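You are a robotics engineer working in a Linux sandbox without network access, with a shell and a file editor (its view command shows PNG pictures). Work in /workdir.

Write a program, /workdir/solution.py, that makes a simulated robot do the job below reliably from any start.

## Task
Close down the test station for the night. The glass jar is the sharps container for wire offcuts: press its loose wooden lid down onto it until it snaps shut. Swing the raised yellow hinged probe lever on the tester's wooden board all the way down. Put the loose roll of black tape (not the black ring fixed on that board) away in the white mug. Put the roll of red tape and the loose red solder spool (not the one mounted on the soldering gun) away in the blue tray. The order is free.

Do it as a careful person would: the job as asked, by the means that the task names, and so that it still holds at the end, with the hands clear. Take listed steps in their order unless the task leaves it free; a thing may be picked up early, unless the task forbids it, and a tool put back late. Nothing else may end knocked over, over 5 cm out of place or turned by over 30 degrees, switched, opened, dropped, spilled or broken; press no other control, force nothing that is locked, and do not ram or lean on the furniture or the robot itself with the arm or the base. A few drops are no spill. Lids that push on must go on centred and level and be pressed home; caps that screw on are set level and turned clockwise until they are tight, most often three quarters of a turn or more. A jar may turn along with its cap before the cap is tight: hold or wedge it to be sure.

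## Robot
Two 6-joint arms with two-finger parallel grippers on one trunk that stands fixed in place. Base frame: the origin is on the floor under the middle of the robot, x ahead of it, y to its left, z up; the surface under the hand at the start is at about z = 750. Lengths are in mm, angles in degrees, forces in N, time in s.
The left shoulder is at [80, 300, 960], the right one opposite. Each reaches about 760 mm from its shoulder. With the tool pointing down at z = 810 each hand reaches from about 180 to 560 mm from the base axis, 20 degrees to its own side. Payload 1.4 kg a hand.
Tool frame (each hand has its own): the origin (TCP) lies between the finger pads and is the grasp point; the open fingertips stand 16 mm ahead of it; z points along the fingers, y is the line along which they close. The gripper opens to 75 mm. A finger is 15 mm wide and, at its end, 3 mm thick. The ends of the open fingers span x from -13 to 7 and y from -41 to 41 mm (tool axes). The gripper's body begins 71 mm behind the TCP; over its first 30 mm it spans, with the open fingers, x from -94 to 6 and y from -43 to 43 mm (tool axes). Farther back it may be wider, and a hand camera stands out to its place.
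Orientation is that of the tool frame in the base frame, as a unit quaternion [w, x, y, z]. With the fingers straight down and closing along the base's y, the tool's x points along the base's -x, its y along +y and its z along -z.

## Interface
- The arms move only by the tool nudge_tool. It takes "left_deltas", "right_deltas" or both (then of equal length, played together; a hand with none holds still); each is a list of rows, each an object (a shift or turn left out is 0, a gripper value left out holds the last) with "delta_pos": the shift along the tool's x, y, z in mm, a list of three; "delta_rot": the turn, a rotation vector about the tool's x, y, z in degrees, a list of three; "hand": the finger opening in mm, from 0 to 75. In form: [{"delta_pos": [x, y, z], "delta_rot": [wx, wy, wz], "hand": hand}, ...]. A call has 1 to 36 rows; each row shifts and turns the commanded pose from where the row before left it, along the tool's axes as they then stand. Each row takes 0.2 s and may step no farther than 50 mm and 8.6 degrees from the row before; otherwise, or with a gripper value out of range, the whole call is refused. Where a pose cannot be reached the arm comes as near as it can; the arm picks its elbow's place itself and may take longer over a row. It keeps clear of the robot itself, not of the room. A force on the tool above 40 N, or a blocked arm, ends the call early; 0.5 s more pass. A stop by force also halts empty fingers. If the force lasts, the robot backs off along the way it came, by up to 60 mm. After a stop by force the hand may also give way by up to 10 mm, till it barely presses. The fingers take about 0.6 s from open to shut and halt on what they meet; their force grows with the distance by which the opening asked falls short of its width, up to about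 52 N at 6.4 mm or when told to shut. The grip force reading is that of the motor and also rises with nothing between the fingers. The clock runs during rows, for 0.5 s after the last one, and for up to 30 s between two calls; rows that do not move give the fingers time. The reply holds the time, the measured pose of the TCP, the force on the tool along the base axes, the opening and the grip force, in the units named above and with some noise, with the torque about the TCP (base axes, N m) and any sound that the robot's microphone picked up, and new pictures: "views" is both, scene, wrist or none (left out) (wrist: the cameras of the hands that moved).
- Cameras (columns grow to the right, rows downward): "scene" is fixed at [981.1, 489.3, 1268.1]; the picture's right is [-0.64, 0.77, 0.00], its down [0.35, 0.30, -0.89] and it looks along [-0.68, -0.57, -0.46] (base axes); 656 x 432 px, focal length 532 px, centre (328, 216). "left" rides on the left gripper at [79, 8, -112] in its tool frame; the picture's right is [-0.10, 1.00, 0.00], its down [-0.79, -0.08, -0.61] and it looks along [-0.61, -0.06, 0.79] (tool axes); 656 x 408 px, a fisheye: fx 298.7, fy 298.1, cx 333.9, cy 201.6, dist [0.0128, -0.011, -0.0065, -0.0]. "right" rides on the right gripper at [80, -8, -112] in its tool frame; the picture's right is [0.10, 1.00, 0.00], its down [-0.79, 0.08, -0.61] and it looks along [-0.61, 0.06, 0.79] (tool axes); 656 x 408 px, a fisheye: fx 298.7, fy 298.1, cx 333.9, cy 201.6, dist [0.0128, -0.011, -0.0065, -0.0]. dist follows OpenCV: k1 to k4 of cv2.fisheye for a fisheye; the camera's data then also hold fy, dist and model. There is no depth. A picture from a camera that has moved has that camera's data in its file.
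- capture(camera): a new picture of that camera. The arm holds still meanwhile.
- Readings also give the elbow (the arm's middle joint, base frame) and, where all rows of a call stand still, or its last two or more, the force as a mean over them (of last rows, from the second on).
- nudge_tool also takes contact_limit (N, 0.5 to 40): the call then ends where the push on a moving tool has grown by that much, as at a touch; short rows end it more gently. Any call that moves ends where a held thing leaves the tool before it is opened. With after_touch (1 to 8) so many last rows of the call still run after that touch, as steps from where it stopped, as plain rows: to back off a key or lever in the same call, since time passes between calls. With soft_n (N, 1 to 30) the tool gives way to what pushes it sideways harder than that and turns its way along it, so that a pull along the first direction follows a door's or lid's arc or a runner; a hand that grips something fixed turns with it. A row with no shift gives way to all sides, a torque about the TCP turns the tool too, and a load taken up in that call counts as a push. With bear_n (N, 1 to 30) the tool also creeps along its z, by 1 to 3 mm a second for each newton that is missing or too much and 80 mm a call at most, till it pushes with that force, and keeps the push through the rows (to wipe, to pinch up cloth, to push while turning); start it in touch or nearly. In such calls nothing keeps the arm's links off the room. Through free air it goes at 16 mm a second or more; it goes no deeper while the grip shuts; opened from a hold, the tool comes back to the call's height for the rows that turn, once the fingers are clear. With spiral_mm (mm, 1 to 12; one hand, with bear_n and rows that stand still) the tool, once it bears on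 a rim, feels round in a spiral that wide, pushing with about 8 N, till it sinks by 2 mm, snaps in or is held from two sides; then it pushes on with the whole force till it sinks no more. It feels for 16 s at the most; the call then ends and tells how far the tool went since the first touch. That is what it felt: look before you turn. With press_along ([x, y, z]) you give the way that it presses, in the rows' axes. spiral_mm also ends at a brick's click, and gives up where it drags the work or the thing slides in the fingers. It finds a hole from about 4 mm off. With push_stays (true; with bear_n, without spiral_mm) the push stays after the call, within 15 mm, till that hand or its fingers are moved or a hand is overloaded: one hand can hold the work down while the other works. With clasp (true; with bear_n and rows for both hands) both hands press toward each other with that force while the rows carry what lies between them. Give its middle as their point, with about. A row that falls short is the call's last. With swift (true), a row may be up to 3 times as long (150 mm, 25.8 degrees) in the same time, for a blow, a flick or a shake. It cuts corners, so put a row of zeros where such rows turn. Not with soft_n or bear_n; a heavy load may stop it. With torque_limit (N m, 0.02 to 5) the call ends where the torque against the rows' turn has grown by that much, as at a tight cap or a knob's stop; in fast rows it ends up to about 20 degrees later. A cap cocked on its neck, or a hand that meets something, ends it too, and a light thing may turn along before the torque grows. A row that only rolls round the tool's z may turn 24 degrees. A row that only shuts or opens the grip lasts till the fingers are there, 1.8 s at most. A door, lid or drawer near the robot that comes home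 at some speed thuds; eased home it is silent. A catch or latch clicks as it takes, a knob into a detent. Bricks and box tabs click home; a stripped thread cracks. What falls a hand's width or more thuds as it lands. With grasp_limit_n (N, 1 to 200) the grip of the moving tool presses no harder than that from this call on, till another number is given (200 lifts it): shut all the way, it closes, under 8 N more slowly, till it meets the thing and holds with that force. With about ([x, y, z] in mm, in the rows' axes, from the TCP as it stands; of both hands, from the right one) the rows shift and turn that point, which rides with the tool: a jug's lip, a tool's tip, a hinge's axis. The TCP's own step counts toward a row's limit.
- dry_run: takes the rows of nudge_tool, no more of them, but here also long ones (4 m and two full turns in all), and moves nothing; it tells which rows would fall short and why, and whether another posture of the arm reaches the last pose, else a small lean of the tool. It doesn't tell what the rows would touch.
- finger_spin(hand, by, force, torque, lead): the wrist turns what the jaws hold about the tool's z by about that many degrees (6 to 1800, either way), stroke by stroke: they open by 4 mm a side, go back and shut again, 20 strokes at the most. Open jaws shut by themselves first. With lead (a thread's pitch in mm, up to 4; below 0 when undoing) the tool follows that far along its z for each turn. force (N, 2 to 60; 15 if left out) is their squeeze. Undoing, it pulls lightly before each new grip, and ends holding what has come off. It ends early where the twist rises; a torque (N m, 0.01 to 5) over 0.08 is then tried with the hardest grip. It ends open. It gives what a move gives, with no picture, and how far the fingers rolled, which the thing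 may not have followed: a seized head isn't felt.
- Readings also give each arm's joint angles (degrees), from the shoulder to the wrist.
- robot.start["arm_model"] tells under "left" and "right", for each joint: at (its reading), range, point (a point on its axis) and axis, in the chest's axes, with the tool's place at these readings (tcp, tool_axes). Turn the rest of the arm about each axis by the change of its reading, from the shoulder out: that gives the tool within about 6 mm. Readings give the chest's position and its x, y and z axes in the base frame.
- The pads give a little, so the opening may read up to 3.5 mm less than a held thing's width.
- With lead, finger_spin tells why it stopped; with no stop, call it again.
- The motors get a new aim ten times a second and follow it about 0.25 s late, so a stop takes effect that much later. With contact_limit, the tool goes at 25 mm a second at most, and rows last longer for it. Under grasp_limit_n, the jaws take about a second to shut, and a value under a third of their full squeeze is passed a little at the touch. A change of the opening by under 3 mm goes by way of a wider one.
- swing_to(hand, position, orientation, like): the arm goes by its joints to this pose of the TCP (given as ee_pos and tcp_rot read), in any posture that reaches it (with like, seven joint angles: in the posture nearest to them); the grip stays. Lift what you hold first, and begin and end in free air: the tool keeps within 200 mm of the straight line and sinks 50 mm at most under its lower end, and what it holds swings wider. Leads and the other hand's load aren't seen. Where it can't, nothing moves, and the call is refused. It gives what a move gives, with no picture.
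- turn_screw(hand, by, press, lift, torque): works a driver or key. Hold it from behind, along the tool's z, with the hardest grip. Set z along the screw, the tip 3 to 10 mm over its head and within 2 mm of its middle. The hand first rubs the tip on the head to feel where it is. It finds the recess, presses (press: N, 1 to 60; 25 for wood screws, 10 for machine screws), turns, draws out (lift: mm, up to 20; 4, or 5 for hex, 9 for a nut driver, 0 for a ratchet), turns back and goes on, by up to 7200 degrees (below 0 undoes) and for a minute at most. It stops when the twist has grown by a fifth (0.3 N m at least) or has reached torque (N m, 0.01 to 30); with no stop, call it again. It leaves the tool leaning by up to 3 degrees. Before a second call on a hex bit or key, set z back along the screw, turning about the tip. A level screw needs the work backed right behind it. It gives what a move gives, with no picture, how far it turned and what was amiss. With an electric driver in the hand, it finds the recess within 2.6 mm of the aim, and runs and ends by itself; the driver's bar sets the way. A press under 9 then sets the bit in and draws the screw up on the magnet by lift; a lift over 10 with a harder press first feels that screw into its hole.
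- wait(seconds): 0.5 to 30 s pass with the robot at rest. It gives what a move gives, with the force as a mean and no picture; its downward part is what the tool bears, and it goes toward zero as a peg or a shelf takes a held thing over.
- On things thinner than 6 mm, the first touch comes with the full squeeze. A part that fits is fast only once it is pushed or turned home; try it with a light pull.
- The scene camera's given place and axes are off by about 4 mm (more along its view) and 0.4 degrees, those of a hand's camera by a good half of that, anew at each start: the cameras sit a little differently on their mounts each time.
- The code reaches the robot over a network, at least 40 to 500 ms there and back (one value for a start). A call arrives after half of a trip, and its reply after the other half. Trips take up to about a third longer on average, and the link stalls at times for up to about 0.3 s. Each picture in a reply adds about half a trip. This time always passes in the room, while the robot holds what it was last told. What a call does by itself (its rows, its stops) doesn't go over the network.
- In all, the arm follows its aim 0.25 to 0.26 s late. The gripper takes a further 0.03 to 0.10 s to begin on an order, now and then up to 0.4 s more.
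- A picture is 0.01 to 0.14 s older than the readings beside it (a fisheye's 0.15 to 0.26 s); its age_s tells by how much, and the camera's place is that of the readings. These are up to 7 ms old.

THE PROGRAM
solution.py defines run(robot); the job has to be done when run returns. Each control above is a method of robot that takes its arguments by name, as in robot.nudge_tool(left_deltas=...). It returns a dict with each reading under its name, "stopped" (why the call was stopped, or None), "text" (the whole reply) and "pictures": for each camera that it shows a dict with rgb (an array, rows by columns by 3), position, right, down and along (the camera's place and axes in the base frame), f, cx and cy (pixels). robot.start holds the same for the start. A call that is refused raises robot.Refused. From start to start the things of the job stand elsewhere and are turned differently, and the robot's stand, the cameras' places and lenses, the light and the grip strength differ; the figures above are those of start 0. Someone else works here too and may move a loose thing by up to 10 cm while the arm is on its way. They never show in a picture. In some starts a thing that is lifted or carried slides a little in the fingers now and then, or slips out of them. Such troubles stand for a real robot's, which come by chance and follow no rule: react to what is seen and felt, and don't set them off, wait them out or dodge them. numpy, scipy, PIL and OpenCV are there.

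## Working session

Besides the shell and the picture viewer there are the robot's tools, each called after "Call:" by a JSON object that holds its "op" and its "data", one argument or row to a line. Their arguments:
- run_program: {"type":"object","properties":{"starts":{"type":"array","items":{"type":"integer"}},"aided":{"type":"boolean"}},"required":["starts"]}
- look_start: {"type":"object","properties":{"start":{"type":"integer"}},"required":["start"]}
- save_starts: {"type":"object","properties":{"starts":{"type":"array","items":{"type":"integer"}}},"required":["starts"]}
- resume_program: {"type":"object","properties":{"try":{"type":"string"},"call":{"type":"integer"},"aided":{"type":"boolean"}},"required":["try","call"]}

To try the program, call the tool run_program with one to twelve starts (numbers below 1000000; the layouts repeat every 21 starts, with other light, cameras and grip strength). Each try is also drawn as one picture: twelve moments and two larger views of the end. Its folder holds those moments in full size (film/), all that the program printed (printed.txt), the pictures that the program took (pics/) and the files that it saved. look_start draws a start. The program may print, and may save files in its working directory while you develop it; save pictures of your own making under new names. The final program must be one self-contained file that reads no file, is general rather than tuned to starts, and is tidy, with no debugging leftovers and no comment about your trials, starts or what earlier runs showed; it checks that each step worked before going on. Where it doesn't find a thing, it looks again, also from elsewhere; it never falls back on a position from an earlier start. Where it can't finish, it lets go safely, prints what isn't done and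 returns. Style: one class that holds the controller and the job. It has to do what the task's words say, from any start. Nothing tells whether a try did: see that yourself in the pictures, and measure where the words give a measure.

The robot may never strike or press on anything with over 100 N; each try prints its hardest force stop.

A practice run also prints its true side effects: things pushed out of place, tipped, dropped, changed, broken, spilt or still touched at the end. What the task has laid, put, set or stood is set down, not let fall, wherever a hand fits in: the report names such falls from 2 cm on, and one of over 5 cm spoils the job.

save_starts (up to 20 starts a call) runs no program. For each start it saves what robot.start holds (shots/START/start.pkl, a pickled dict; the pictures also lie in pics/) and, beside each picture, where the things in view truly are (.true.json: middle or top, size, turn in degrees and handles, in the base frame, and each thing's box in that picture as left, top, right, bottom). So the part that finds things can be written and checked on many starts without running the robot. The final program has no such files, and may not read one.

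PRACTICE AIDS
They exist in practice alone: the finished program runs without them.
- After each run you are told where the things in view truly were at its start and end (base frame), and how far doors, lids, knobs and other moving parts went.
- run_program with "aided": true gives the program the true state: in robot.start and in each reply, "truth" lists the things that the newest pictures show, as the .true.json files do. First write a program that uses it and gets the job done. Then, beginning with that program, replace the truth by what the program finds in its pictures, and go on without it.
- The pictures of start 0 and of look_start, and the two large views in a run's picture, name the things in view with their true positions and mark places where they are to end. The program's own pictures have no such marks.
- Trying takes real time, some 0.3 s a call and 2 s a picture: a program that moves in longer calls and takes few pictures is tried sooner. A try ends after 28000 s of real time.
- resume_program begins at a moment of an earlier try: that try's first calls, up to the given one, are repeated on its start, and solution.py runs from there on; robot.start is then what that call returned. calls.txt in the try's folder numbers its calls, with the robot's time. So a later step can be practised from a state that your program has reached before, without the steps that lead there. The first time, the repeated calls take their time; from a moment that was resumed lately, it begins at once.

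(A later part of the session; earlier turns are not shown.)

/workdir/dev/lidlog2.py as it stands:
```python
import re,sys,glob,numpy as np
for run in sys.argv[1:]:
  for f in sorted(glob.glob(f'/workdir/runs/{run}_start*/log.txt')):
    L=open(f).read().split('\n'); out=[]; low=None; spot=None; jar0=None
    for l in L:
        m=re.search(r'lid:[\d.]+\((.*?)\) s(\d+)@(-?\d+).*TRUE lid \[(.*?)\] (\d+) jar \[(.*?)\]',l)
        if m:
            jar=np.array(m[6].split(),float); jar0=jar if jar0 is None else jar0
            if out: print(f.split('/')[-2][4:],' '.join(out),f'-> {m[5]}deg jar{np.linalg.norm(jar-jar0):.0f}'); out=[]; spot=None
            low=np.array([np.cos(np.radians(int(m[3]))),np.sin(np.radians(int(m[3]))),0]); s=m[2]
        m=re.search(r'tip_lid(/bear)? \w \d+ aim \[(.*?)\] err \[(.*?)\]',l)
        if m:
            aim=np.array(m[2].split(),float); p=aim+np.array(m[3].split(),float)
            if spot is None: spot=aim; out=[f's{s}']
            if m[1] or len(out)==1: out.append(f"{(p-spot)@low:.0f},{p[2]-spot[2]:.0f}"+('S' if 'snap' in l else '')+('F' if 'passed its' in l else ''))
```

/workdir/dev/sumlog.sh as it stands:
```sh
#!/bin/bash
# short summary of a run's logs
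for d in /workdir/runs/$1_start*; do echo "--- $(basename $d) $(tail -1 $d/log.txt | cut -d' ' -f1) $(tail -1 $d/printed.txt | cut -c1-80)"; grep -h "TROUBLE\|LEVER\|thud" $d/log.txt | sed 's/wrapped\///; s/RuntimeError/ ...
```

```bash
cd /workdir/dev; python3 lidlog2.py 035; ./sumlog.sh 035 | grep -v "LEVER\|thud"
```

```text
start200 s19 3,6 -1,5 -2,4 -4,3 -3,3 -3,3 1,4 5,5 6,5 11,-4 -> 0deg jar0
start202 s17 3,7 -2,4 -3,4 1,4 3,4 3,4 3,4 4,4 4,4 6,4 11,-5 -> 0deg jar0
start91 s19 2,5 -11,-5 -10,-18 -9,-25 -> 0deg jar0
start92 s19 4,7 -4,5 -6,3 -6,2 -5,2 -4,3 -3,3 -2,3 4,5 5,6 11,6 16,-3 -> 0deg jar0
start93 s19 5,6 -4,3 -4,2 -3,2 -3,2 -2,2 4,-7 -> 0deg jar1
start94 s20 3,5 -5,0 -5,-0 -5,-0 -4,-0 -4,0 3,-5 3,-9 -> 0deg jar0
start95 s19 4,4 -2,2 -4,1 -4,0 -3,0 -2,0 -2,0 -0,1 4,-8 -> 0deg jar0
start96 s18 1,4 -2,2 -2,2 -5,-0 -4,-1 -3,-0 3,2 3,2 4,2 4,2 10,-7 -> 0deg jar0
--- 035_start200 [214] The test station is closed down.
--- 035_start202 [249] The test station is closed down.
--- 035_start91 [211] The test station is closed down.
--- 035_start92 [258] The test station is closed down.
[150] TROUBLE spool ('stopped in row 9 (left hand): the held thing left the tool')
[166] TROUBLE spool ('the spool has been moved')
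--- 035_start93 [226] The test station is closed down.
--- 035_start94 [233] The test station is closed down.
--- 035_start95 [199] The test station is closed down.
--- 035_start96 [213] The test station is closed down.
[108] TROUBLE red tape ('the red tape has been moved')
```

```bash
cd /workdir/dev; cat mk.sh; ./mk.sh; awk 'length>120' p1.py p2.py p3.py; wc -l /workdir/solution.py; python -m pyflakes /workdir/solution.py 2>&1 | head
```

```text
#!/bin/bash
cd /workdir/dev; cat p1.py p2.py p3.py "$@" > /workdir/solution.py; python3 -m pyflakes /workdir/solution.py 2>/dev/null; python3 -m py_compile /workdir/solution.py
1199 /workdir/solution.py
python3.13: No module named pyflakes
```

```bash
cd /workdir/dev; cat p3.py
```

```text
# ---------------------------------------------------------------------------- the job

WORK_AREA = np.array([450.0, 0.0, TABLE]), 420.0  # middle and radius of the table within reach
# Where a hand goes to look over the table: x, y toward its own side, z, heading inward, tilt.
LOOKOUTS = ((350, 190, 1040, 15, 19), (330, 90, 990, 25, 8), (480, 170, 1000, 20, 28), (330, 330, 1010, -10, 14))
REST = np.array([300.0, 330.0, 980.0])
TRAVEL_HEIGHT = 925.0
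# Least scores: of a thing seen again where it was, of a new find, and of a find that overrules
# a place which is out of view.
LIKELY, SURE, CERTAIN = 0.33, 0.44, 0.56
SURPRISING = 16.0  # squared standard deviations
GRASP_POINT = np.array([-0.5, 0.0, 7.0])  # in the tool frame: on the axis of a held roll or spool
ASKEW = 4.5  # a lid that slopes by more is not ready to be pressed
ROUNDS, ATTEMPTS = 2, 4
# The Kalman filter's state: the errors of each arm's joint readings, the error of the scene
# camera's direction, and the position of each thing.
PART = {'left': slice(0, 6), 'right': slice(6, 12), 'scene': slice(12, 15),
        **{name: slice(15 + 3 * i, 18 + 3 * i) for i, name in enumerate(SHAPES)}}


class Station:
    """Drives the robot and does the job. A step that goes wrong raises RuntimeError and is tried again."""

    def __init__(self, robot):
        self.robot = robot
        self.state = robot.start
        self.estimate = np.zeros(15 + 3 * len(SHAPES))
        self.covariance = np.diag(np.square([1.0, 1.2, 1.2, 1.6, 1.6, 2.0] * 2 + [0.6] * 3 + [0] * 3 * len(SHAPES)))
        self.mounts = {hand: [] for hand in HANDS}  # how far each hand's camera was seen to sit off
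        self.aim = {hand: self.pose(hand) for hand in HANDS}  # where each tool is meant to be
        self.told = dict(self.aim)  # the pose that its motors were given for that
        self.sag = {hand: np.zeros(6) for hand in HANDS}
        self.resting = set()
        self.sounds = []
        self.shapes = dict(SHAPES)
        self.things = {}  # the position and axes of each thing whose place is known
        self.handle_votes = np.zeros(len(HANDLES))
        self.lid_touch = 39.5  # how far from its middle the lid is tipped level
        self.jammed = False  # whether it was pressed and did not snap
        self.held = None
        self.grasps = []  # the place, hand and tool axes of each grasp that was begun
        self.done = set()

    # ------------------------------------------------------------------ moving

    def reading(self, hand):
        w, x, y, z = self.state[hand + '_tcp_rot']
        return np.array(self.state[hand + '_ee_pos'], float), Rotation.from_quat([x, y, z, w]).as_matrix()

    def joints(self, hand):
        """The true joint angles, as far as the readings' errors are known."""
        return inverse_kinematics(hand, *self.reading(hand)) + self.estimate[PART[hand]]

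    def pose(self, hand):
        return forward_kinematics(hand, self.joints(hand))[:2]

    def opening(self, hand):
        return self.state[hand + '_grip_width']

    def reachable(self, hand, position, axes):
        q = inverse_kinematics(hand, position, axes) - self.estimate[PART[hand]]
        return bool(np.all(q > JOINT_MIN + JOINT_SPARE) and np.all(q < JOINT_MAX - JOINT_SPARE))

    def nudge(self, hand, rows, **options):
        """Play rows on one arm. If it is stopped, take its pose afresh and raise."""
        for first in range(0, len(rows), 36):
            self.state = self.robot.nudge_tool(**{hand + '_deltas': rows[first:first + 36]}, **options)
            lines = self.state['text'].splitlines()
            self.sounds += [line for line in lines if line.startswith('heard')]
            trouble = self.state['stopped'] or next((line for line in lines if 'out of reach' in line), None)
            if trouble:
                self.aim[hand], self.told[hand] = self.pose(hand), self.reading(hand)
                raise RuntimeError(trouble)

    def rows_to(self, hand, position, axes):
        """Rows that take the commanded pose to a new one."""
        start, start_axes = self.told[hand]
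        shift, turn = position - start, rotation_vector(start_axes.T @ axes)
        count = int(max(np.linalg.norm(shift) / 48, np.linalg.norm(turn) / 8.4)) + 1
        self.told[hand] = position, axes
        return [{'delta_pos': (shift @ start_axes @ rot(turn * i / count) / count).tolist(),
                 'delta_rot': (turn / count).tolist()} for i in range(count)]

    def follow(self, hand, poses, step=28.0, press=0.0):
        """Go through poses along straight lines, within the joints' limits and allowing for their
        friction, sag and load. Press is a downward force, or one for each pose. Returns the joints'
        error at the end."""
        self.resting.discard(hand)
        error, last, rows = self.estimate[PART[hand]], self.joints(hand), []
        weight = SHAPES[self.held.name].weight if self.held and self.held.hand == hand else 0.0
        for pose, force in zip(poses, np.broadcast_to(press, len(poses))):
            for position, axes in poses_between(self.aim[hand], pose, step):
                q = nearest_joints(hand, position, axes, JOINT_MIN + error, JOINT_MAX + error)
                lead = JOINT_LAG * np.tanh((q - last) / 0.15) + press_offsets(hand, q, force - weight)
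                rows += self.rows_to(hand, *forward_kinematics(hand, q + lead - error - self.sag[hand])[:2])
                last = q
            self.aim[hand] = pose
        self.nudge(hand, rows)
        return self.joints(hand) - last

    def move(self, hand, position, axes=None, **options):
        return self.follow(hand, [(position, self.aim[hand][1] if axes is None else axes)], **options)

    def settle(self, hand, position, axes=None, step=14.0, within=2.0):
        """Move through free air and correct till the tool is there."""
        for _ in range(4):
            error = self.move(hand, position, axes, step=step)
            miss = np.linalg.norm((self.pose(hand)[0] - position) * [1, 1, 0.6])
            if miss > 14:
                raise RuntimeError('something is in the way')
            self.sag[hand] += 0.6 * np.clip(error, -1.5, 1.5)
            if miss < within:
                break

    def travel(self, hand, position, axes):
        """Go to a pose over the top of everything on the table, with the other arm out of the way."""
        for other in set(HANDS) - {hand}:
            self.rest(other)
        self.cross(hand, position, axes)

    def cross(self, hand, position, axes):
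        start, start_axes = self.aim[hand]
        self.follow(hand, [(at_height(start, max(start[2], TRAVEL_HEIGHT)), start_axes),
                           (at_height(position, max(position[2], TRAVEL_HEIGHT)), axes), (position, axes)])

    def rest(self, hand):
        if hand not in self.resting:
            self.cross(hand, REST * [1, np.sign(SHOULDER[hand][1]), 1], tool_axes(0, 10))
            self.resting.add(hand)

    def grip(self, hand, opening, force=200):
        self.nudge(hand, [{'hand': float(opening)}], grasp_limit_n=force)
        return self.opening(hand)

    def fingertip(self, hand):
        position, axes = self.pose(hand)
        return position + axes @ FINGERTIP

    def bear(self, hand, spot, force):
        """Press down with the fingertips at the height where they are, while going to a spot."""
        tip = at_height(spot, self.fingertip(hand)[2])
        self.move(hand, tip - self.aim[hand][1] @ FINGERTIP, step=2.0, press=force)

    # ------------------------------------------------------------------ seeing

    def view(self, camera):
        """A new picture, with its camera put where it truly is and what the hand hides marked."""
        view = make_view(self.robot.capture(camera=camera)['pictures'][camera])
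        view.camera, view.estimate = camera, self.estimate.copy()
        if camera == 'scene':
            view.axes = view.axes @ rot(self.estimate[PART[camera]]).T
            view.pivots, view.hinges = view.position, np.eye(3)
            return view
        read_position, read_axes = self.reading(camera)
        position, axes, view.pivots, view.hinges = forward_kinematics(camera, self.joints(camera))
        view.position = position + axes @ read_axes.T @ (view.position - read_position)
        view.axes = view.axes @ read_axes @ axes.T
        opening, mounts = self.opening(camera), self.mounts[camera]
        if opening > 70 and not self.held:
            fingers = fit_shape(view, fingers_shape(opening), position, axes, [2.5, 2.5, 2.5, 0, 0, 0])
            mounts.append((*(fingers.position - position) @ axes, fingers.score ** 6))
        if mounts:
            view.position = view.position - axes @ np.average(mounts, 0, np.array(mounts)[:, 3] + 1e-9)[:3]
        body = box_points((-94, 6), (-60, 0, 60), (-68, -110))
        for points in (finger_points(opening, 1), finger_points(opening, -1), body):
            cover(view, position + points @ axes.T)
        if self.held and self.held.hand == camera:
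            self.see_held(view, position, axes)
        return view

    def see_held(self, view, position, axes):
        """See how the held thing now lies in the fingers, and mark what it hides."""
        held, shape = self.held, SHAPES[self.held.name]
        fit = fit_shape(view, shape, position + axes @ held.offset, axes @ held.turn, [3, 3, 4, 6, 6, 6])
        if fit.score > LIKELY:
            held.offset, held.turn = (fit.position - position) @ axes, axes.T @ fit.axes
        cover(view, position + self.load_points() @ axes.T)

    def slopes(self, view, name, point):
        """How the gap between a point seen and the named thing changes with the filter's state."""
        slopes = np.zeros((3, len(self.estimate)))
        slopes[:, PART[view.camera]] = np.radians(np.cross(view.hinges, point - view.pivots)).T
        slopes[:, PART[name]] = -np.eye(3)
        return slopes

    def upright(self, name):
        """The axes of a thing that stands on the table."""
        return rot([0, 0, bearing(self.things[name].axes[:, 0])])

    def track(self, view, name, shape):
        """Fit a shape where its thing is expected."""
        thing = self.things[name]
        slopes = self.slopes(view, name, thing.position)
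        doubt = np.minimum(2 + np.sqrt(np.diag(slopes @ self.covariance @ slopes.T)), 14)
        lean = 0.25 * doubt[2]
        axes = thing.axes if name == 'lid' else self.upright(name)
        return fit_shape(view, shape, thing.position, axes, np.r_[doubt, np.hypot(shape.slack / 4, (lean, lean, 0))])

    def best_fit(self, view, name):
        """The best fit of a thing in a picture, where it was or where it may have got to, or None."""
        shape, fits, area, needed = self.shapes[name], [], WORK_AREA, SURE
        if name in self.things:
            area = self.things[name].position, 125.0
            in_view = sample(view.seen, project(view, area[0] + circle(shape.radius, 0, 12))[None]).mean()
            needed = SURE if in_view > 0.6 else CERTAIN
            if in_view > 0:
                fits += [fit for fit in [self.track(view, name, shape)] if fit.score > LIKELY]
            if in_view > 0 and name == 'tray' and not (fits and fits[0].score > CERTAIN):
                fits += [fit for fit in [slid_tray(view, area[0], self.upright(name))] if fit.score > SURE]
        if shape is SHAPES[name]:
            height_doubt = 0.0 if view.camera == 'scene' else 5.0 if len(self.mounts[view.camera]) > 1 else 10.0
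            fits += [fit for fit in find_shape(view, shape, *area, height_doubt) if fit.score > needed]
        return max(fits, key=lambda fit: fit.score, default=None)

    def surprise(self, view, name, fit):
        """For a fit: its squared distance from the estimate in standard deviations, and the filter's
        estimate and covariance once it is taken in."""
        ray, slopes = fit.position - view.position, self.slopes(view, name, fit.position)
        gap = fit.position - view.estimate[PART[name]] + slopes @ (self.estimate - view.estimate)
        across = 0.7 + np.linalg.norm(ray) / 300
        noise = (across ** 2 * np.eye(3) + 0.018 ** 2 * np.outer(ray, ray)) / max(fit.seen, 0.2) ** 2
        weight = np.linalg.inv(slopes @ self.covariance @ slopes.T + noise)
        gain = self.covariance @ slopes.T @ weight
        return gap @ weight @ gap, self.estimate - gain @ gap, self.covariance - gain @ slopes @ self.covariance

    def reset(self, name, position, axes, doubt):
        """Start afresh with where a thing is."""
        part = PART[name]
        self.things[name] = SimpleNamespace(position=position, axes=axes)
        self.estimate[part] = position
        self.covariance[part], self.covariance[:, part] = 0, 0
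        self.covariance[part, part] = np.diag(np.square(doubt))

    def take_in(self, view, name, fit):
        """Bring the filter up to date with a fit. A thing that is not where it was has been moved:
        it rests on the table or in the tray or, failing that, on something else."""
        for height_doubt in (3.5 if name == 'lid' else 1.0, 40.0):
            if name in self.things and self.surprise(view, name, fit)[0] < SURPRISING:
                break
            floor = TRAY_FLOOR if name in ('red tape', 'spool', 'black tape') and self.over_tray(fit.position) else 0
            self.reset(name, at_height(fit.position, SHAPES[name].z + floor), fit.axes, (100, 100, height_doubt))
        _, self.estimate, self.covariance = self.surprise(view, name, fit)
        self.things[name].axes = fit.axes
        for known, thing in self.things.items():
            thing.position = self.estimate[PART[known]].copy()

    def look(self, camera):
        """Take a picture and bring the things up to date; returns the fits of those seen in it."""
        if camera in HANDS:
            self.covariance[PART[camera], PART[camera]] += 0.1 ** 2 * np.eye(6)
        view = self.view(camera)
        left_out = self.held and self.held.name, camera == 'scene' and 'tray'  # the jar hides the tray there
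        fits = {name: self.best_fit(view, name) for name in SHAPES if name not in left_out}
        fits = {name: fit for name, fit in fits.items() if fit}
        seen = {name: fit for name, fit in fits.items()
                if not any(other.score > fit.score and np.linalg.norm(other.position - fit.position) < 30
                           for rival, other in fits.items() if 'tray' not in (name, rival))}
        surprises = {name: self.surprise(view, name, seen[name])[0] for name in seen if name in self.things}
        if sum(surprise > SURPRISING for surprise in surprises.values()) > 1:  # rather, the camera is off
            self.covariance[PART[camera], PART[camera]] += 4 * np.eye(len(view.hinges))
        seen = {name: fit for name, fit in seen.items() if fit.score > SURE or surprises[name] < SURPRISING}
        for name in sorted(seen, key=lambda name: surprises.get(name, np.inf)):
            self.take_in(view, name, seen[name])
< truncated lines 265-476 >
        self.follow(hand, [(self.lever_point(angle) - axes @ hold, axes) for angle in angles], step=8.0)
        forces = [*np.linspace(0.3, 7.5, 25), 6, 4, 2, 1]  # the hinge is stiff: ease it home
        self.follow(hand, [self.aim[hand]] * len(forces), press=forces)
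        self.grip(hand, 36)
        self.follow(hand, [(self.aim[hand][0] + 50 * UP, axes), (overlook(), axes)], step=16.0)
        if self.see_lever(hand) > 5:
            raise RuntimeError('the lever is not down')

    # ------------------------------------------------------------------ putting things away

    def load_points(self):
        """Points on the held thing, in the tool frame."""
        shape = SHAPES[self.held.name]
        return self.held.offset + cylinder(shape.radius, -shape.height / 2, shape.height / 2)[::2] @ self.held.turn.T

    @staticmethod
    def grasp_position(name, centre, axes):
        """Where the tool takes a thing with that centre: its fingertips just clear of the table."""
        lowest = axes @ (FINGERTIP + [5, 0, 0])
        return at_height(centre - axes @ GRASP_POINT, centre[2] - SHAPES[name].height / 2 + 3 - lowest[2])

    def tray_places(self, name, hand, tilt):
        """(cost, centre, axes) of the ways to set a thing down in the tray. The end that is nearer
        to what is still to come is kept free."""
        tray, shape, posts = self.things['tray'], SHAPES[name], self.posts(without=[name])
        to_come = [self.things[other].position for other in {'red tape', 'spool'} - {name} - self.done
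                   if other in self.things]
        fingers = hand_points(2 * shape.radius + 10)
        for x, y in itertools.product((-56, -44, 44, 56), (0, -13, 13, -26, 26)):
            centre = tray.position + tray.axes @ [x, y, 0]
            centre[2] = shape.z + TRAY_FLOOR
            cost = self.crowding(centre + circle(shape.radius, -shape.height / 2, 16), posts)
            cost -= sum(0.3 * (distance(centre, other) - distance(tray.position, other)) for other in to_come)
            for aside in range(-60, 61, 20) if np.isfinite(cost) else ():
                axes = tool_axes(bearing(centre - SHOULDER[hand]) + aside, tilt)
                position = self.grasp_position(name, centre, axes)
                if self.reachable(hand, position, axes) and self.reachable(hand, position + 50 * UP, axes):
                    yield cost + self.crowding(position + fingers @ axes.T, posts) + 0.04 * abs(aside), centre, axes

    def mouth(self):
        return self.things['mug'].position + SHAPES['mug'].height / 2 * UP

    def mug_places(self, name, hand, tilt):
        """(cost, centre, axes) of the ways to hold a thing over the mug, tilted no more than need be."""
        centre, posts, fingers = self.mouth(), self.posts(without=[name, 'mug']), hand_points(FULL_OPENING)
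        for aside in range(-30, 31, 15):
            for more in range(0, 49, 2):
                axes = tool_axes(bearing(centre - SHOULDER[hand]) + aside, tilt + more)
                position = centre + 15 * UP - axes @ GRASP_POINT
                if all(self.reachable(hand, position + shift, axes) for shift in (0, 32 * UP, -60 * axes[:, 2])):
                    cost = self.crowding(position + fingers @ axes.T, posts)
                    yield cost + 0.25 * more + 0.1 * abs(aside), centre, axes
                    break

    def places(self, name, into, hand, tilt):
        return {'tray': self.tray_places, 'mug': self.mug_places}[into](name, hand, tilt)

    def best_place(self, into):
        """Where the held thing is to go, and the tool's axes there."""
        held = self.held
        places = [(cost + 0.05 * distance(centre, self.aim[held.hand][0]), centre, axes)
                  for cost, centre, axes in self.places(held.name, into, held.hand, held.tilt) if np.isfinite(cost)]
        if not places:
            raise RuntimeError(f'there is no room in the {into} within reach')
        return min(places, key=lambda place: place[0])[1:]

    def repetition(self, centre, hand, axes):
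        """A cost for grasping a thing that still lies at a place in a way that was tried there before."""
        return sum(max(0.0, 25 - np.linalg.norm(rotation_vector(axes.T @ tried)))
                   for place, by, tried in self.grasps if by == hand and distance(place, centre) < 15)

    def plan_pick(self, name, into):
        """The hand, tilt and tool axes that take a thing with most room, and also reach where it goes."""
        centre, posts, fingers = self.things[name].position, self.posts(without=[name]), hand_points(FULL_OPENING)
        plans = []
        for hand, tilt in itertools.product(HANDS, range(12, 49, 6)):
            picks = []
            for aside in range(-75, 76, 15):
                axes = tool_axes(bearing(centre - SHOULDER[hand]) + aside, tilt)
                position = self.grasp_position(name, centre, axes)
                if all(self.reachable(hand, position + shift, axes) for shift in (0, 45 * UP, -110 * axes[:, 2])):
                    points = np.concatenate([position + (fingers - [0, 0, back]) @ axes.T for back in (0, 20, 45, 80)])
                    cost = self.crowding(points, posts) + self.repetition(centre, hand, axes)
                    picks.append((cost + 0.3 * tilt + 0.05 * abs(aside), axes))
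            if picks:
                cost, axes = min(picks, key=lambda pick: pick[0])
                cost += min((place[0] for place in self.places(name, into, hand, tilt)), default=np.inf)
                plans.append((cost + 0.02 * distance(centre, SHOULDER[hand]), hand, tilt, axes))
        plans = [plan for plan in plans if np.isfinite(plan[0])]
        if not plans:
            raise RuntimeError(f'the {name} is out of reach')
        return min(plans, key=lambda plan: plan[0])[1:]

    def pick(self, name, into):
        def goal():
            return self.grasp_position(name, self.things[name].position, axes)

        self.locate(into)
        self.locate(name)
        for _ in range(3):
            hand, tilt, axes = self.plan_pick(name, into)
            expected = goal()
            self.grip(hand, FULL_OPENING)
            self.travel(hand, expected - 130 * axes[:, 2], axes)
            self.sight(hand, name)
            if distance(goal(), expected) < 15:
                break
        self.grasps.append((self.things[name].position, hand, axes))
        self.close_in(hand, name, axes, goal, 40)
        position, thing = goal(), self.things[name]
        if clearance(position + hand_points(FULL_OPENING) @ axes.T, self.posts(without=[name])) < -3:
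            raise RuntimeError(f'something has been put next to the {name}')
        self.move(hand, position, step=7.0)
        if self.pose(hand)[0][2] > position[2] + 8:
            raise RuntimeError(f'the fingers came down on the {name}')
        if abs(self.grip(hand, 0) - 2 * SHAPES[name].radius + 3) > 6:
            raise RuntimeError(f'the fingers missed the {name}')
        self.held = SimpleNamespace(name=name, hand=hand, tilt=tilt, taken=self.aim[hand], turn=axes.T,
                                    offset=(thing.position - position) @ axes)
        del self.things[name]
        self.move(hand, position + 20 * UP, step=7.0)
        self.check_hold()

    def check_hold(self):
        if self.opening(self.held.hand) < 12:
            raise RuntimeError(f'the {self.held.name} has slipped out')

    def carry(self, position, axes):
        """Take the held thing to a pose by the lowest way that is clear, in case it slips."""
        hand, posts = self.held.hand, self.posts()
        points = np.r_[hand_points(self.opening(hand)), self.load_points()]

        def room(poses):
            return min(clearance(where + points @ how.T, posts) for where, how in poses)

        start, start_axes = self.aim[hand]
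        middle, middle_axes = poses_between((start, start_axes), (position, axes), count=2)[0]
        across = direction(bearing(position - start) + 90)
        for rise, swerve in itertools.product(range(0, 140, 10), (0, 15, -15, 30, -30)):
            z = max(start[2], position[2]) + rise
            way = [(at_height(start, z), start_axes), (at_height(middle + swerve * across, z), middle_axes),
                   (at_height(position, z), axes)]
            needed = min(14.0, room(way[:1]), room(way[2:])) - 1
            if room(poses_between(*way[:2], 15) + poses_between(*way[1:], 15)) > max(needed, 4):
                break
        self.follow(hand, way + [(position, axes)], step=20.0)
        self.check_hold()

    def set_down(self, position):
        """Lower the held thing till it stands; tells whether the tool has come down to the position."""
        hand = self.held.hand
        self.move(hand, position - 2 * UP, step=6.0, press=SHAPES[self.held.name].weight)
        self.check_hold()
        return self.pose(hand)[0][2] < position[2] + 10

    def let_go(self):
        self.grip(self.held.hand, min(self.opening(self.held.hand) + 12, FULL_OPENING))
        self.held = None

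    def over_tray(self, point):
        tray = self.things.get('tray')
        return bool(tray) and bool(np.all(np.abs((point - tray.position) @ tray.axes)[:2] < (74, 44)))

    def in_tray(self, name):
        position = self.things[name].position
        return self.over_tray(position) and position[2] < SHAPES[name].z + TRAY_FLOOR + 10

    def put_in_tray(self, name):
        def target():
            centre, axes = self.best_place('tray')
            lowest = (self.load_points() @ axes.T)[:, 2].min()
            return centre, at_height(centre - axes @ self.held.offset, TABLE + TRAY_FLOOR - lowest), axes

        self.locate('tray')
        self.locate(name)
        if self.in_tray(name):
            return
        self.pick(name, 'tray')
        hand = self.held.hand
        centre, position, axes = target()
        for _ in range(3):
            self.carry(position + 42 * UP, axes)
            self.sight(hand, 'tray')
            centre, position, axes = target()
            if distance(position, self.aim[hand][0]) < 15:
                break
        self.settle(hand, position + 34 * UP, axes, within=3.0)
        if not self.set_down(position):
            self.move(hand, position + 45 * UP, step=10.0)
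            raise RuntimeError(f'something lies under the {name}')
        self.let_go()
        self.reset(name, centre, np.eye(3), (4, 4, 1))
        self.follow(hand, [(position + 40 * UP, axes), (position + 40 * UP - 110 * axes[:, 2], axes)], step=16.0)
        self.sight(hand, name)
        if not self.in_tray(name):
            raise RuntimeError(f'the {name} is not in the tray')

    def put_in_mug(self, name):
        """The hand does not fit into the mug: it lets go with its fingertips just over the rim."""
        def goal():
            lowest = axes @ (FINGERTIP + [5, 0, 0])
            return at_height(self.mouth() - axes @ self.held.offset, self.mouth()[2] + 5 - lowest[2])

        self.pick(name, 'mug')
        hand = self.held.hand
        for _ in range(4):
            expected, axes = self.best_place('mug')
            self.carry(goal() + 27 * UP, axes)
            self.sight(hand, 'mug')
            if distance(self.mouth(), expected) < 12:
                break
        self.settle(hand, goal() + 14 * UP, step=8.0, within=1.5)
        self.sight(hand, 'mug')
        self.settle(hand, goal() + 8 * UP, step=4.0, within=1.5)
        self.settle(hand, goal(), step=4.0)
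        self.check_hold()
        for _ in range(4):  # fingers that have sunk into the mug cannot open, and must not stay spread
            if self.grip(hand, 72) > 69 or self.grip(hand, 45) < 50:
                break
            self.move(hand, self.aim[hand][0] + 5 * UP)
        self.held = None
        above = self.aim[hand][0] + 25 * UP
        self.follow(hand, [(above, axes), (above - 90 * axes[:, 2], axes)], step=14.0)
        if name in self.look(hand) and not self.in_mug(name):
            raise RuntimeError(f'the {name} is not in the mug')

    def in_mug(self, name):
        thing, mug = self.things[name], self.things['mug']
        return distance(thing.position, mug.position) < 25 and thing.position[2] < mug.position[2] + 25

    # ------------------------------------------------------------------ the whole job

    def recover(self):
        """After a step went wrong: put back what is held, let go and draw the hands back."""
        if self.held and self.grip(self.held.hand, 0) > 12:
            position, axes = self.held.taken
            self.carry(position + 20 * UP, axes)
            self.set_down(position)
            self.let_go()
        self.held = None
        for hand in set(HANDS) - self.resting:
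            if self.opening(hand) > 4:
                self.grip(hand, min(self.opening(hand) + 25, FULL_OPENING))
            position, axes = self.aim[hand]
            if position[2] < TRAVEL_HEIGHT:
                self.follow(hand, [(position + 25 * UP, axes), (position + 25 * UP - 50 * axes[:, 2], axes)], step=14.0)

    def inspect(self):
        """Look over the table with both hands, and take back what is not as it should be."""
        for hand in HANDS[::-1]:
            seen = self.look_out(hand, *LOOKOUTS[0])
            self.done -= {name for name in ('red tape', 'spool') if name in seen and not self.in_tray(name)}
            if 'black tape' in seen and not ('mug' in self.things and self.in_mug('black tape')):
                self.done.discard('black tape')

    def attempt(self, label, step, *arguments):
        try:
            step(*arguments)
            return True
        except (RuntimeError, ValueError, self.robot.Refused) as trouble:
            print(f'{label}: {trouble}')
            return False

    def see_through(self, name, *step):
        """Try a step till it has worked, getting clear after each failure."""
        for _ in range(ATTEMPTS):
            if name in self.done or self.attempt(name, *step):
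                self.done.add(name)
                return
            for _ in range(ATTEMPTS):
                if self.attempt('recovery', self.recover):
                    break

    def close_down(self):
        steps = {'lid': (self.close_lid,), 'lever': (self.lower_lever,),
                 'red tape': (self.put_in_tray, 'red tape'), 'spool': (self.put_in_tray, 'spool'),
                 'black tape': (self.put_in_mug, 'black tape')}
        self.attempt('survey', self.inspect)
        for _ in range(ROUNDS):
            for name, step in steps.items():
                self.see_through(name, *step)
            self.attempt('inspection', self.inspect)
            if self.done == set(steps):
                break
        for hand in HANDS:
            self.attempt('rest', self.rest, hand)
        undone = [name for name in steps if name not in self.done]
        print('Not done: ' + ', '.join(undone) if undone else 'The test station is closed down.')


def run(robot):
    Station(robot).close_down()
```

```bash
cd /workdir/dev; sed -n 262,480p p3.py
```

```text
        seen = {name: fit for name, fit in seen.items() if fit.score > SURE or surprises[name] < SURPRISING}
        for name in sorted(seen, key=lambda name: surprises.get(name, np.inf)):
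            self.take_in(view, name, seen[name])
        if 'mug' in seen:
            self.handle_votes += handle_evidence(view, seen['mug'].position)
        return seen

    def look_out(self, hand, x, y, z, heading, tilt):
        side = np.sign(SHOULDER[hand][1])
        self.grip(hand, FULL_OPENING)
        self.travel(hand, np.array([x, side * y, z], float), tool_axes(-side * heading, tilt))
        return self.look(hand)

    def look_from_afar(self):
        for hand in HANDS:
            self.rest(hand)
        return self.look('scene')

    def locate(self, name):
        """Look from one place after another till a thing is found."""
        for lookout, hand in itertools.product(LOOKOUTS, HANDS):
            if name not in self.things and hand == HANDS[0]:
                self.look_from_afar()
            if name not in self.things:
                self.look_out(hand, *lookout)
        if name not in self.things:
            raise RuntimeError(f'the {name} is not to be seen')
        return self.things[name]

    def sight(self, hand, name):
        """See a thing with the hand's camera, or else forget where it was."""
        if name not in self.look(hand):
            self.things.pop(name, None)
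            raise RuntimeError(f'the {name} is not where it was')
        return self.things[name]

    def close_in(self, hand, name, axes, goal, back):
        """Come up along the fingers' line to a distance back from where goal() wants the tool, and
        look again from there. Raises if the thing has been moved meanwhile."""
        for _ in range(3):
            expected = goal()
            self.settle(hand, expected - back * axes[:, 2], axes)
            self.sight(hand, name)
            off = np.linalg.norm(goal() - expected)
            if off > 25:
                raise RuntimeError(f'the {name} has been moved')
            if off < 5:
                break

    # ------------------------------------------------------------------ keeping clear

    def posts(self, without=()):
        """The trunk and the things as upright cylinders (x, y, radius, top)."""
        posts = list(TRUNK)
        for name, thing in self.things.items():
            shape = self.shapes[name]
            if name in without:
                continue
            if name == 'tray':
                posts += [(x, y, 2.0, TABLE + shape.height) for x, y, _ in thing.position + TRAY_RIM @ thing.axes.T]
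            elif name == 'lever':
                points = (self.lever_point(shape.angle, along, 10) for along in range(0, 81, 20))
                posts += [(x, y, 20.0, z + 18) for x, y, z in points]
            elif name == 'lid':
                posts.append((*thing.position[:2], shape.radius, TABLE + (101 if name in self.done else shape.height)))
            else:
                posts.append((*thing.position[:2], shape.radius, thing.position[2] + shape.height / 2))
            if name == 'mug':
                posts += [(x, y, 12.0, z + 8) for x, y, z in thing.position + HANDLES[self.handle_votes.argmax()]]
        return np.array(posts)

    @staticmethod
    def crowding(points, posts):
        """A cost for coming near the posts."""
        room = clearance(points, posts)
        return max(0.0, 20 - room) ** 2 / 6 if room > -1 else np.inf

    def stance(self, hands, headings, tilts, point, offset):
        """The first of the headings, tilts and hands that reach a point with the offset in the tool
        frame and can draw back from it. Returns the hand and the tool's axes."""
        for heading, tilt, hand in itertools.product(headings, tilts, hands):
            axes = tool_axes(heading, tilt)
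            position = point - axes @ offset
            if all(self.reachable(hand, position + shift, axes) for shift in (12 * UP, -60 * axes[:, 2])):
                return hand, axes
        raise RuntimeError('it is out of reach')

    @staticmethod
    def nearest_hands(point):
        return sorted(HANDS, key=lambda hand: distance(point, SHOULDER[hand]))

    # ------------------------------------------------------------------ the lid

    def snapped(self):
        return any('snap' in sound for sound in self.sounds)

    def close_lid(self):
        self.look_from_afar()
        lid = self.locate('lid')
        hands = self.nearest_hands(lid.position)
        if self.jammed or slope(lid.axes[:, 2]) > ASKEW:
            hands = [self.centre_lid(hands)]
        self.press_lid(hands[0])

    def centre_lid(self, hands):
        """A lid that lies askew on the jar jams when pressed: bring it to drop into the jar's mouth.
        Returns the hand that did it."""
        def goal():
            axes_of_lid = rot([0, 0, bearing(normal)]) @ rot([0, slope(normal), 0])
            return self.things['lid'].position + axes_of_lid @ [-self.lid_touch, 0, 12] - axes @ FINGERTIP

        normal = self.things['lid'].axes[:, 2]
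        top = self.things['lid'].position + 25 * UP - 40 * direction(bearing(normal))
        headings = around(bearing(normal), 40) + around(bearing(normal) + 180, 130)  # to push, or else to pull
        hand, axes = self.stance(hands, headings, range(20, 48, 3), top, FINGERTIP)
        self.grip(hand, 0)
        self.travel(hand, goal() - 90 * axes[:, 2], axes)
        nearer = self.sight(hand, 'lid').axes[:, 2]
        if slope(nearer) < ASKEW and not self.jammed:
            return hand
        normal = normal + nearer
        self.close_in(hand, 'lid', axes, goal, 35)
        low = direction(bearing(normal))
        self.tip_lid(hand, goal(), low, slope(normal))
        self.move(hand, self.pose(hand)[0] + 30 * UP - 8 * low, step=8.0)
        self.reset('lid', at_height(self.things['lid'].position + 6 * low, SHAPES['lid'].z - 2), np.eye(3), (8, 8, 4))
        return hand

    def tip_lid(self, hand, touch, low, angle):
        """Tip the lid level by its high edge, then draw it toward its low side till it drops in."""
        axes = self.aim[hand][1]
        self.settle(hand, touch + 5 * UP, step=6.0, within=1.2)
        level = touch - 0.37 * angle * low - 0.75 * (angle - 5.5) * UP
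        self.follow(hand, [(touch, axes), (level, axes)], step=2.5)
        spot, felt = level + axes @ FINGERTIP, self.fingertip(hand)[2]
        for _ in range(2):
            self.bear(hand, spot, 4.5)
        start = self.fingertip(hand)
        stroke = 22 if start[2] > max(felt - 10, spot[2] - 6.5) else 4  # or it may be in already
        for drawn in range(4, 48, 3):
            tip = self.fingertip(hand)
            if self.snapped() or tip[2] < min(start[2], spot[2] + 4) - 5 or (tip - start) @ low > stroke:
                break
            self.bear(hand, spot + drawn * low, 4.5)
        # If the lid is not in now, fingers that stayed high slid over its top, and others off its edge.
        self.lid_touch += 2.5 if self.fingertip(hand)[2] > spot[2] - 1 else -2.5

    def press_lid(self, hand):
        """Press on the lid's middle till it snaps."""
        def goal():
            return self.things['lid'].position + 12.5 * UP - axes @ (FINGERTIP + [3, 0, 0])

        centre = self.things['lid'].position
        hand, axes = self.stance([hand], [bearing(centre - SHOULDER[hand])], range(16, 50, 3),
                                 centre + 20 * UP, FINGERTIP)
        self.grip(hand, 0)
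        self.travel(hand, goal() - 85 * axes[:, 2], axes)
        if slope(self.sight(hand, 'lid').axes[:, 2]) > ASKEW:
            raise RuntimeError('the lid is still askew')
        self.close_in(hand, 'lid', axes, goal, 45)
        self.settle(hand, goal() + 12 * UP)
        self.move(hand, goal(), step=6.0)
        for force in (5, 10, 15, 22, 28):
            self.bear(hand, goal() + axes @ FINGERTIP, force)
            if force >= 15 and self.snapped():
                break
        self.bear(hand, goal() + axes @ FINGERTIP, 0)
        self.move(hand, goal() - 80 * axes[:, 2], step=14.0)
        self.jammed = not self.snapped()
        if self.jammed or slope(self.sight(hand, 'lid').axes[:, 2]) > ASKEW:
            raise RuntimeError('the lid has not snapped shut')

    # ------------------------------------------------------------------ the lever

    def lever_point(self, angle, along=LEVER_LENGTH, above=22.0):
        """A point that rides on the lever at an angle; by default, where its peg is held."""
        return self.things['lever'].position + self.upright('lever') @ rot([0, -angle, 0]) @ [along, 0, above]

    def see_lever(self, hand):
        """See the angle at which the lever stands."""
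        view = self.view(hand)
        score, angle = max((self.track(view, 'lever', lever_shape(angle)).score, angle)
                           for angle in range(0, LEVER_RAISED + 1, 5))
        if score < LIKELY:
            raise RuntimeError('the lever is not to be seen')
        self.shapes['lever'] = lever_shape(angle)
        return angle

    def lower_lever(self):
        """Hold the lever by its peg and guide it down along its arc."""
        def goal():
            return self.lever_point(self.shapes['lever'].angle) - axes @ hold

        def stance(hands):
            return self.stance(hands, around(bearing(-self.things['lever'].axes[:, 0]), 20), range(14, 42, 3),
                               self.lever_point(self.shapes['lever'].angle), hold)

        def overlook():
            return self.lever_point(0, 95, 150) - axes @ hold

        hold = np.array([1.0, 0.0, 8.5])
        hand, axes = stance(self.nearest_hands(self.locate('lever').position))
        self.grip(hand, 42)
        self.travel(hand, overlook(), axes)
        if self.shapes['lever'].angle < LEVER_RAISED and self.see_lever(hand) <= 5:
            return
        self.look(hand)
        hand, axes = stance([hand])
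        self.move(hand, goal() - 70 * axes[:, 2], axes)
        self.close_in(hand, 'lever', axes, goal, 32)
        self.settle(hand, goal(), step=8.0)
        if not 7 < self.grip(hand, 0, force=12) < 24:
            raise RuntimeError('the fingers missed the lever')
        angles = [*range(self.shapes['lever'].angle - 5, 10, -5), 10, 7, 5, 3, 2, 1, 0, -1, -2, -3]
        self.shapes['lever'] = lever_shape(LEVER_RAISED - 5)
        self.follow(hand, [(self.lever_point(angle) - axes @ hold, axes) for angle in angles], step=8.0)
        forces = [*np.linspace(0.3, 7.5, 25), 6, 4, 2, 1]  # the hinge is stiff: ease it home
        self.follow(hand, [self.aim[hand]] * len(forces), press=forces)
        self.grip(hand, 36)
```

```bash
cd /workdir/dev; cat p1.py
```

```text
"""Close down the test station: snap the jar's lid shut, lower the probe lever, and put the
black tape in the mug and the red tape and the solder spool in the tray.

Lengths are in mm, angles in degrees, forces in N. Positions are in the robot's base frame.
"""
import itertools
from types import SimpleNamespace

import cv2
import numpy as np
from scipy.ndimage import gaussian_filter1d
from scipy.spatial.transform import Rotation

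TABLE = 750.0
UP = np.array([0.0, 0.0, 1.0])

# ---------------------------------------------------------------------------- arm and hand

HANDS = ('left', 'right')
SHOULDER = {'left': np.array([60.0, 300.0, 960.0]), 'right': np.array([60.0, -300.0, 960.0])}
SHOULDER_OFFSET, UPPER_ARM, FOREARM, WRIST_LINK, ELBOW_OFFSET = 20.0, 264.0, 252.2, 73.9, 13.75
WRIST_TO_TCP = np.array([44.0, 0.0, 166.4])
# Joints: shoulder turn, shoulder pitch, elbow, wrist pitch, wrist side, wrist roll.
JOINT_MIN = np.array([-100.0, -40.0, 26.0, -85.0, -80.0, -113.0])
JOINT_MAX = np.array([100.0, 110.0, 165.0, 77.0, 80.0, 113.0])
JOINT_SPARE = np.array([3.0, 3.0, 9.0, 3.0, 3.0, 3.0])  # kept from the limits in planning
JOINT_STIFFNESS = np.array([80.0, 80.0, 80.0, 12.0, 12.0, 12.0])  # N m per radian
JOINT_LAG = np.array([0.2, 0.9, 0.2, 0.15, 0.25, 0.2])  # how far friction holds a joint back
FINGERTIP = np.array([2.0, 0.0, 16.0])
# Cross-sections of a finger along the tool's z: (z, least x, greatest x, thickness).
FINGER = np.array([(-70, -92, 7, 24), (-52, -92, 7, 24), (-40, -58, 7, 19), (-30, -44, 7, 14), (-20, -30.5, 7, 8.8),
                   (-12, -25.5, 7, 6.9), (-4, -20, 7, 5), (4, -13, 7, 3.7), (12, -6, 7, 2.5), (16, -0.5, 5, 2.7)])
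FULL_OPENING = 75.0
# The robot's own crossbar and shoulders, as upright cylinders (x, y, radius, top).
TRUNK = [(-9837.0, 0.0, 10000.0, 862.0), (60.0, 300.0, 60.0, 1010.0), (60.0, -300.0, 60.0, 1010.0)]


def rot(vector):
    return Rotation.from_rotvec(np.radians(vector)).as_matrix()


def rotation_vector(matrix):
    return np.degrees(Rotation.from_matrix(matrix).as_rotvec())


def direction(heading):
    return np.array([np.cos(np.radians(heading)), np.sin(np.radians(heading)), 0.0])


def bearing(vector):
    return float(np.degrees(np.arctan2(vector[1], vector[0])))


def around(heading, stray):
    """Headings that stray from one by no more than so much, the nearest first."""
    return [heading + aside for aside in sorted(range(-stray, stray + 1, 10), key=abs)]


def slope(normal):
    """Angle between a vector and the vertical."""
    return float(np.degrees(np.arctan2(np.hypot(normal[0], normal[1]), normal[2])))


def distance(a, b):
    """Horizontal distance between two points."""
    return float(np.hypot(a[0] - b[0], a[1] - b[1]))


def at_height(point, z):
    return np.array([point[0], point[1], z], float)


def tool_axes(heading, tilt):
    """Fingers down, closing across the heading, and swung toward the heading by the tilt."""
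    return rot([0, 0, heading]) @ rot([0, -tilt, 0]) @ np.diag([-1.0, 1.0, -1.0])


def poses_between(start, end, step=None, count=None):
    """Poses along the straight way from one pose to another, the last of them the end."""
    shift, turn = end[0] - start[0], rotation_vector(start[1].T @ end[1])
    count = count or int(max(np.linalg.norm(shift) / step, np.linalg.norm(turn) / 5.5)) + 1
    return [(start[0] + shift * share, start[1] @ rot(turn * share)) for share in np.arange(1, count + 1) / count]


def inverse_kinematics(hand, position, axes):
    """Joint angles for a pose. Beyond the arm's reach the elbow comes out straight."""
    wrist = position - axes @ WRIST_TO_TCP - SHOULDER[hand]
    turn = bearing(wrist)
    out, z = direction(turn), axes[:, 2]
    side = np.arcsin(np.clip(z @ direction(turn + 90), -1, 1))
    pitch = np.arctan2(z @ out, z[2]) % (2 * np.pi)
    u = wrist @ out - SHOULDER_OFFSET - WRIST_LINK * np.sin(pitch)
    v = wrist[2] - WRIST_LINK * np.cos(pitch)
    cosine = (u * u + v * v - UPPER_ARM ** 2 - FOREARM ** 2) / (2 * UPPER_ARM * FOREARM)
    bend = np.arccos(np.clip(cosine, -1, 1))
    shoulder = np.arctan2(u, v) - np.arctan2(FOREARM * np.sin(bend), UPPER_ARM + FOREARM * np.cos(bend))
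    elbow = bend + np.radians(ELBOW_OFFSET)
    unrolled = np.cos(pitch) * out - np.sin(pitch) * UP
    roll = np.arctan2(axes[:, 0] @ np.cross(z, unrolled), axes[:, 0] @ unrolled)
    return np.r_[turn, np.degrees([shoulder, elbow, pitch - shoulder - elbow, side, roll])]


def nearest_joints(hand, position, axes, low, high):
    """Joint angles within limits for a pose. Where the elbow or the wrist gives out, the tool keeps
    its position and is tilted outward."""
    across = direction(bearing(position - SHOULDER[hand]) - 90)
    for tilt in np.arange(0, 30, 0.25):
        q = inverse_kinematics(hand, position, rot(tilt * across) @ axes)
        if q[2] > low[2] and q[3] < high[3]:
            break
    return np.clip(q, low, high)


def forward_kinematics(hand, q):
    """The tool's position and axes, and a point on and the direction of each joint's axis."""
    plane = rot([0, 0, q[0]])
    shoulder = SHOULDER[hand] + SHOULDER_OFFSET * plane[:, 0]
    elbow = shoulder + UPPER_ARM * (plane @ rot([0, q[1], 0]))[:, 2]
    knuckle = elbow + FOREARM * (plane @ rot([0, q[1] + q[2] - ELBOW_OFFSET, 0]))[:, 2]
    link = plane @ rot([0, q[1] + q[2] + q[3], 0])
    wrist = knuckle + WRIST_LINK * link[:, 2]
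    axes = link @ rot([-q[4], 0, 0]) @ rot([0, 0, q[5]])
    points = np.array([SHOULDER[hand], shoulder, elbow, knuckle, wrist, wrist])
    hinges = np.array([UP, plane[:, 1], plane[:, 1], plane[:, 1], -link[:, 0], axes[:, 2]])
    return wrist + axes @ WRIST_TO_TCP, axes, points, hinges


def press_offsets(hand, q, force):
    """How far each soft joint must be commanded past its angle for the fingertips to press down."""
    position, axes, points, hinges = forward_kinematics(hand, q)
    moments = np.cross(position + axes @ FINGERTIP - points, -force * UP) / 1000
    return np.degrees((hinges * moments).sum(1) / JOINT_STIFFNESS)


def box_points(xs, ys, zs):
    return np.array(list(itertools.product(xs, ys, zs)), float)


def finger_points(opening, side, sections=FINGER):
    """Points on one finger (side 1 or -1), in the tool frame."""
    return np.concatenate([box_points(np.linspace(low, high, 4), side * (opening / 2 + np.array([0, thickness])), [z])
                           for z, low, high, thickness in sections])


def hand_points(opening):
    """Points on the fingers, the gripper's body and its camera, in the tool frame."""
    body = box_points(np.linspace(-94, 6, 5), np.linspace(-43, 43, 5), (-70, -95))
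    camera = box_points((72, 104), (-24, 0, 24), (-106, -138))
    bracket = box_points((25, 50), (-10, 10), [-120])
    return np.concatenate([finger_points(opening, 1), finger_points(opening, -1), body, camera, bracket])


def clearance(points, posts):
    """Least distance from the points to upright cylinders, given as rows (x, y, radius, top)."""
    if len(posts) == 0:
        return np.inf
    aside = np.linalg.norm(points[:, None, :2] - posts[:, :2], axis=2) - posts[:, 2]
    above = points[:, None, 2] - posts[:, 3]
    outside = np.hypot(np.maximum(aside, 0), np.maximum(above, 0))
    return float((outside + np.minimum(np.maximum(aside, above), 0)).min())
```

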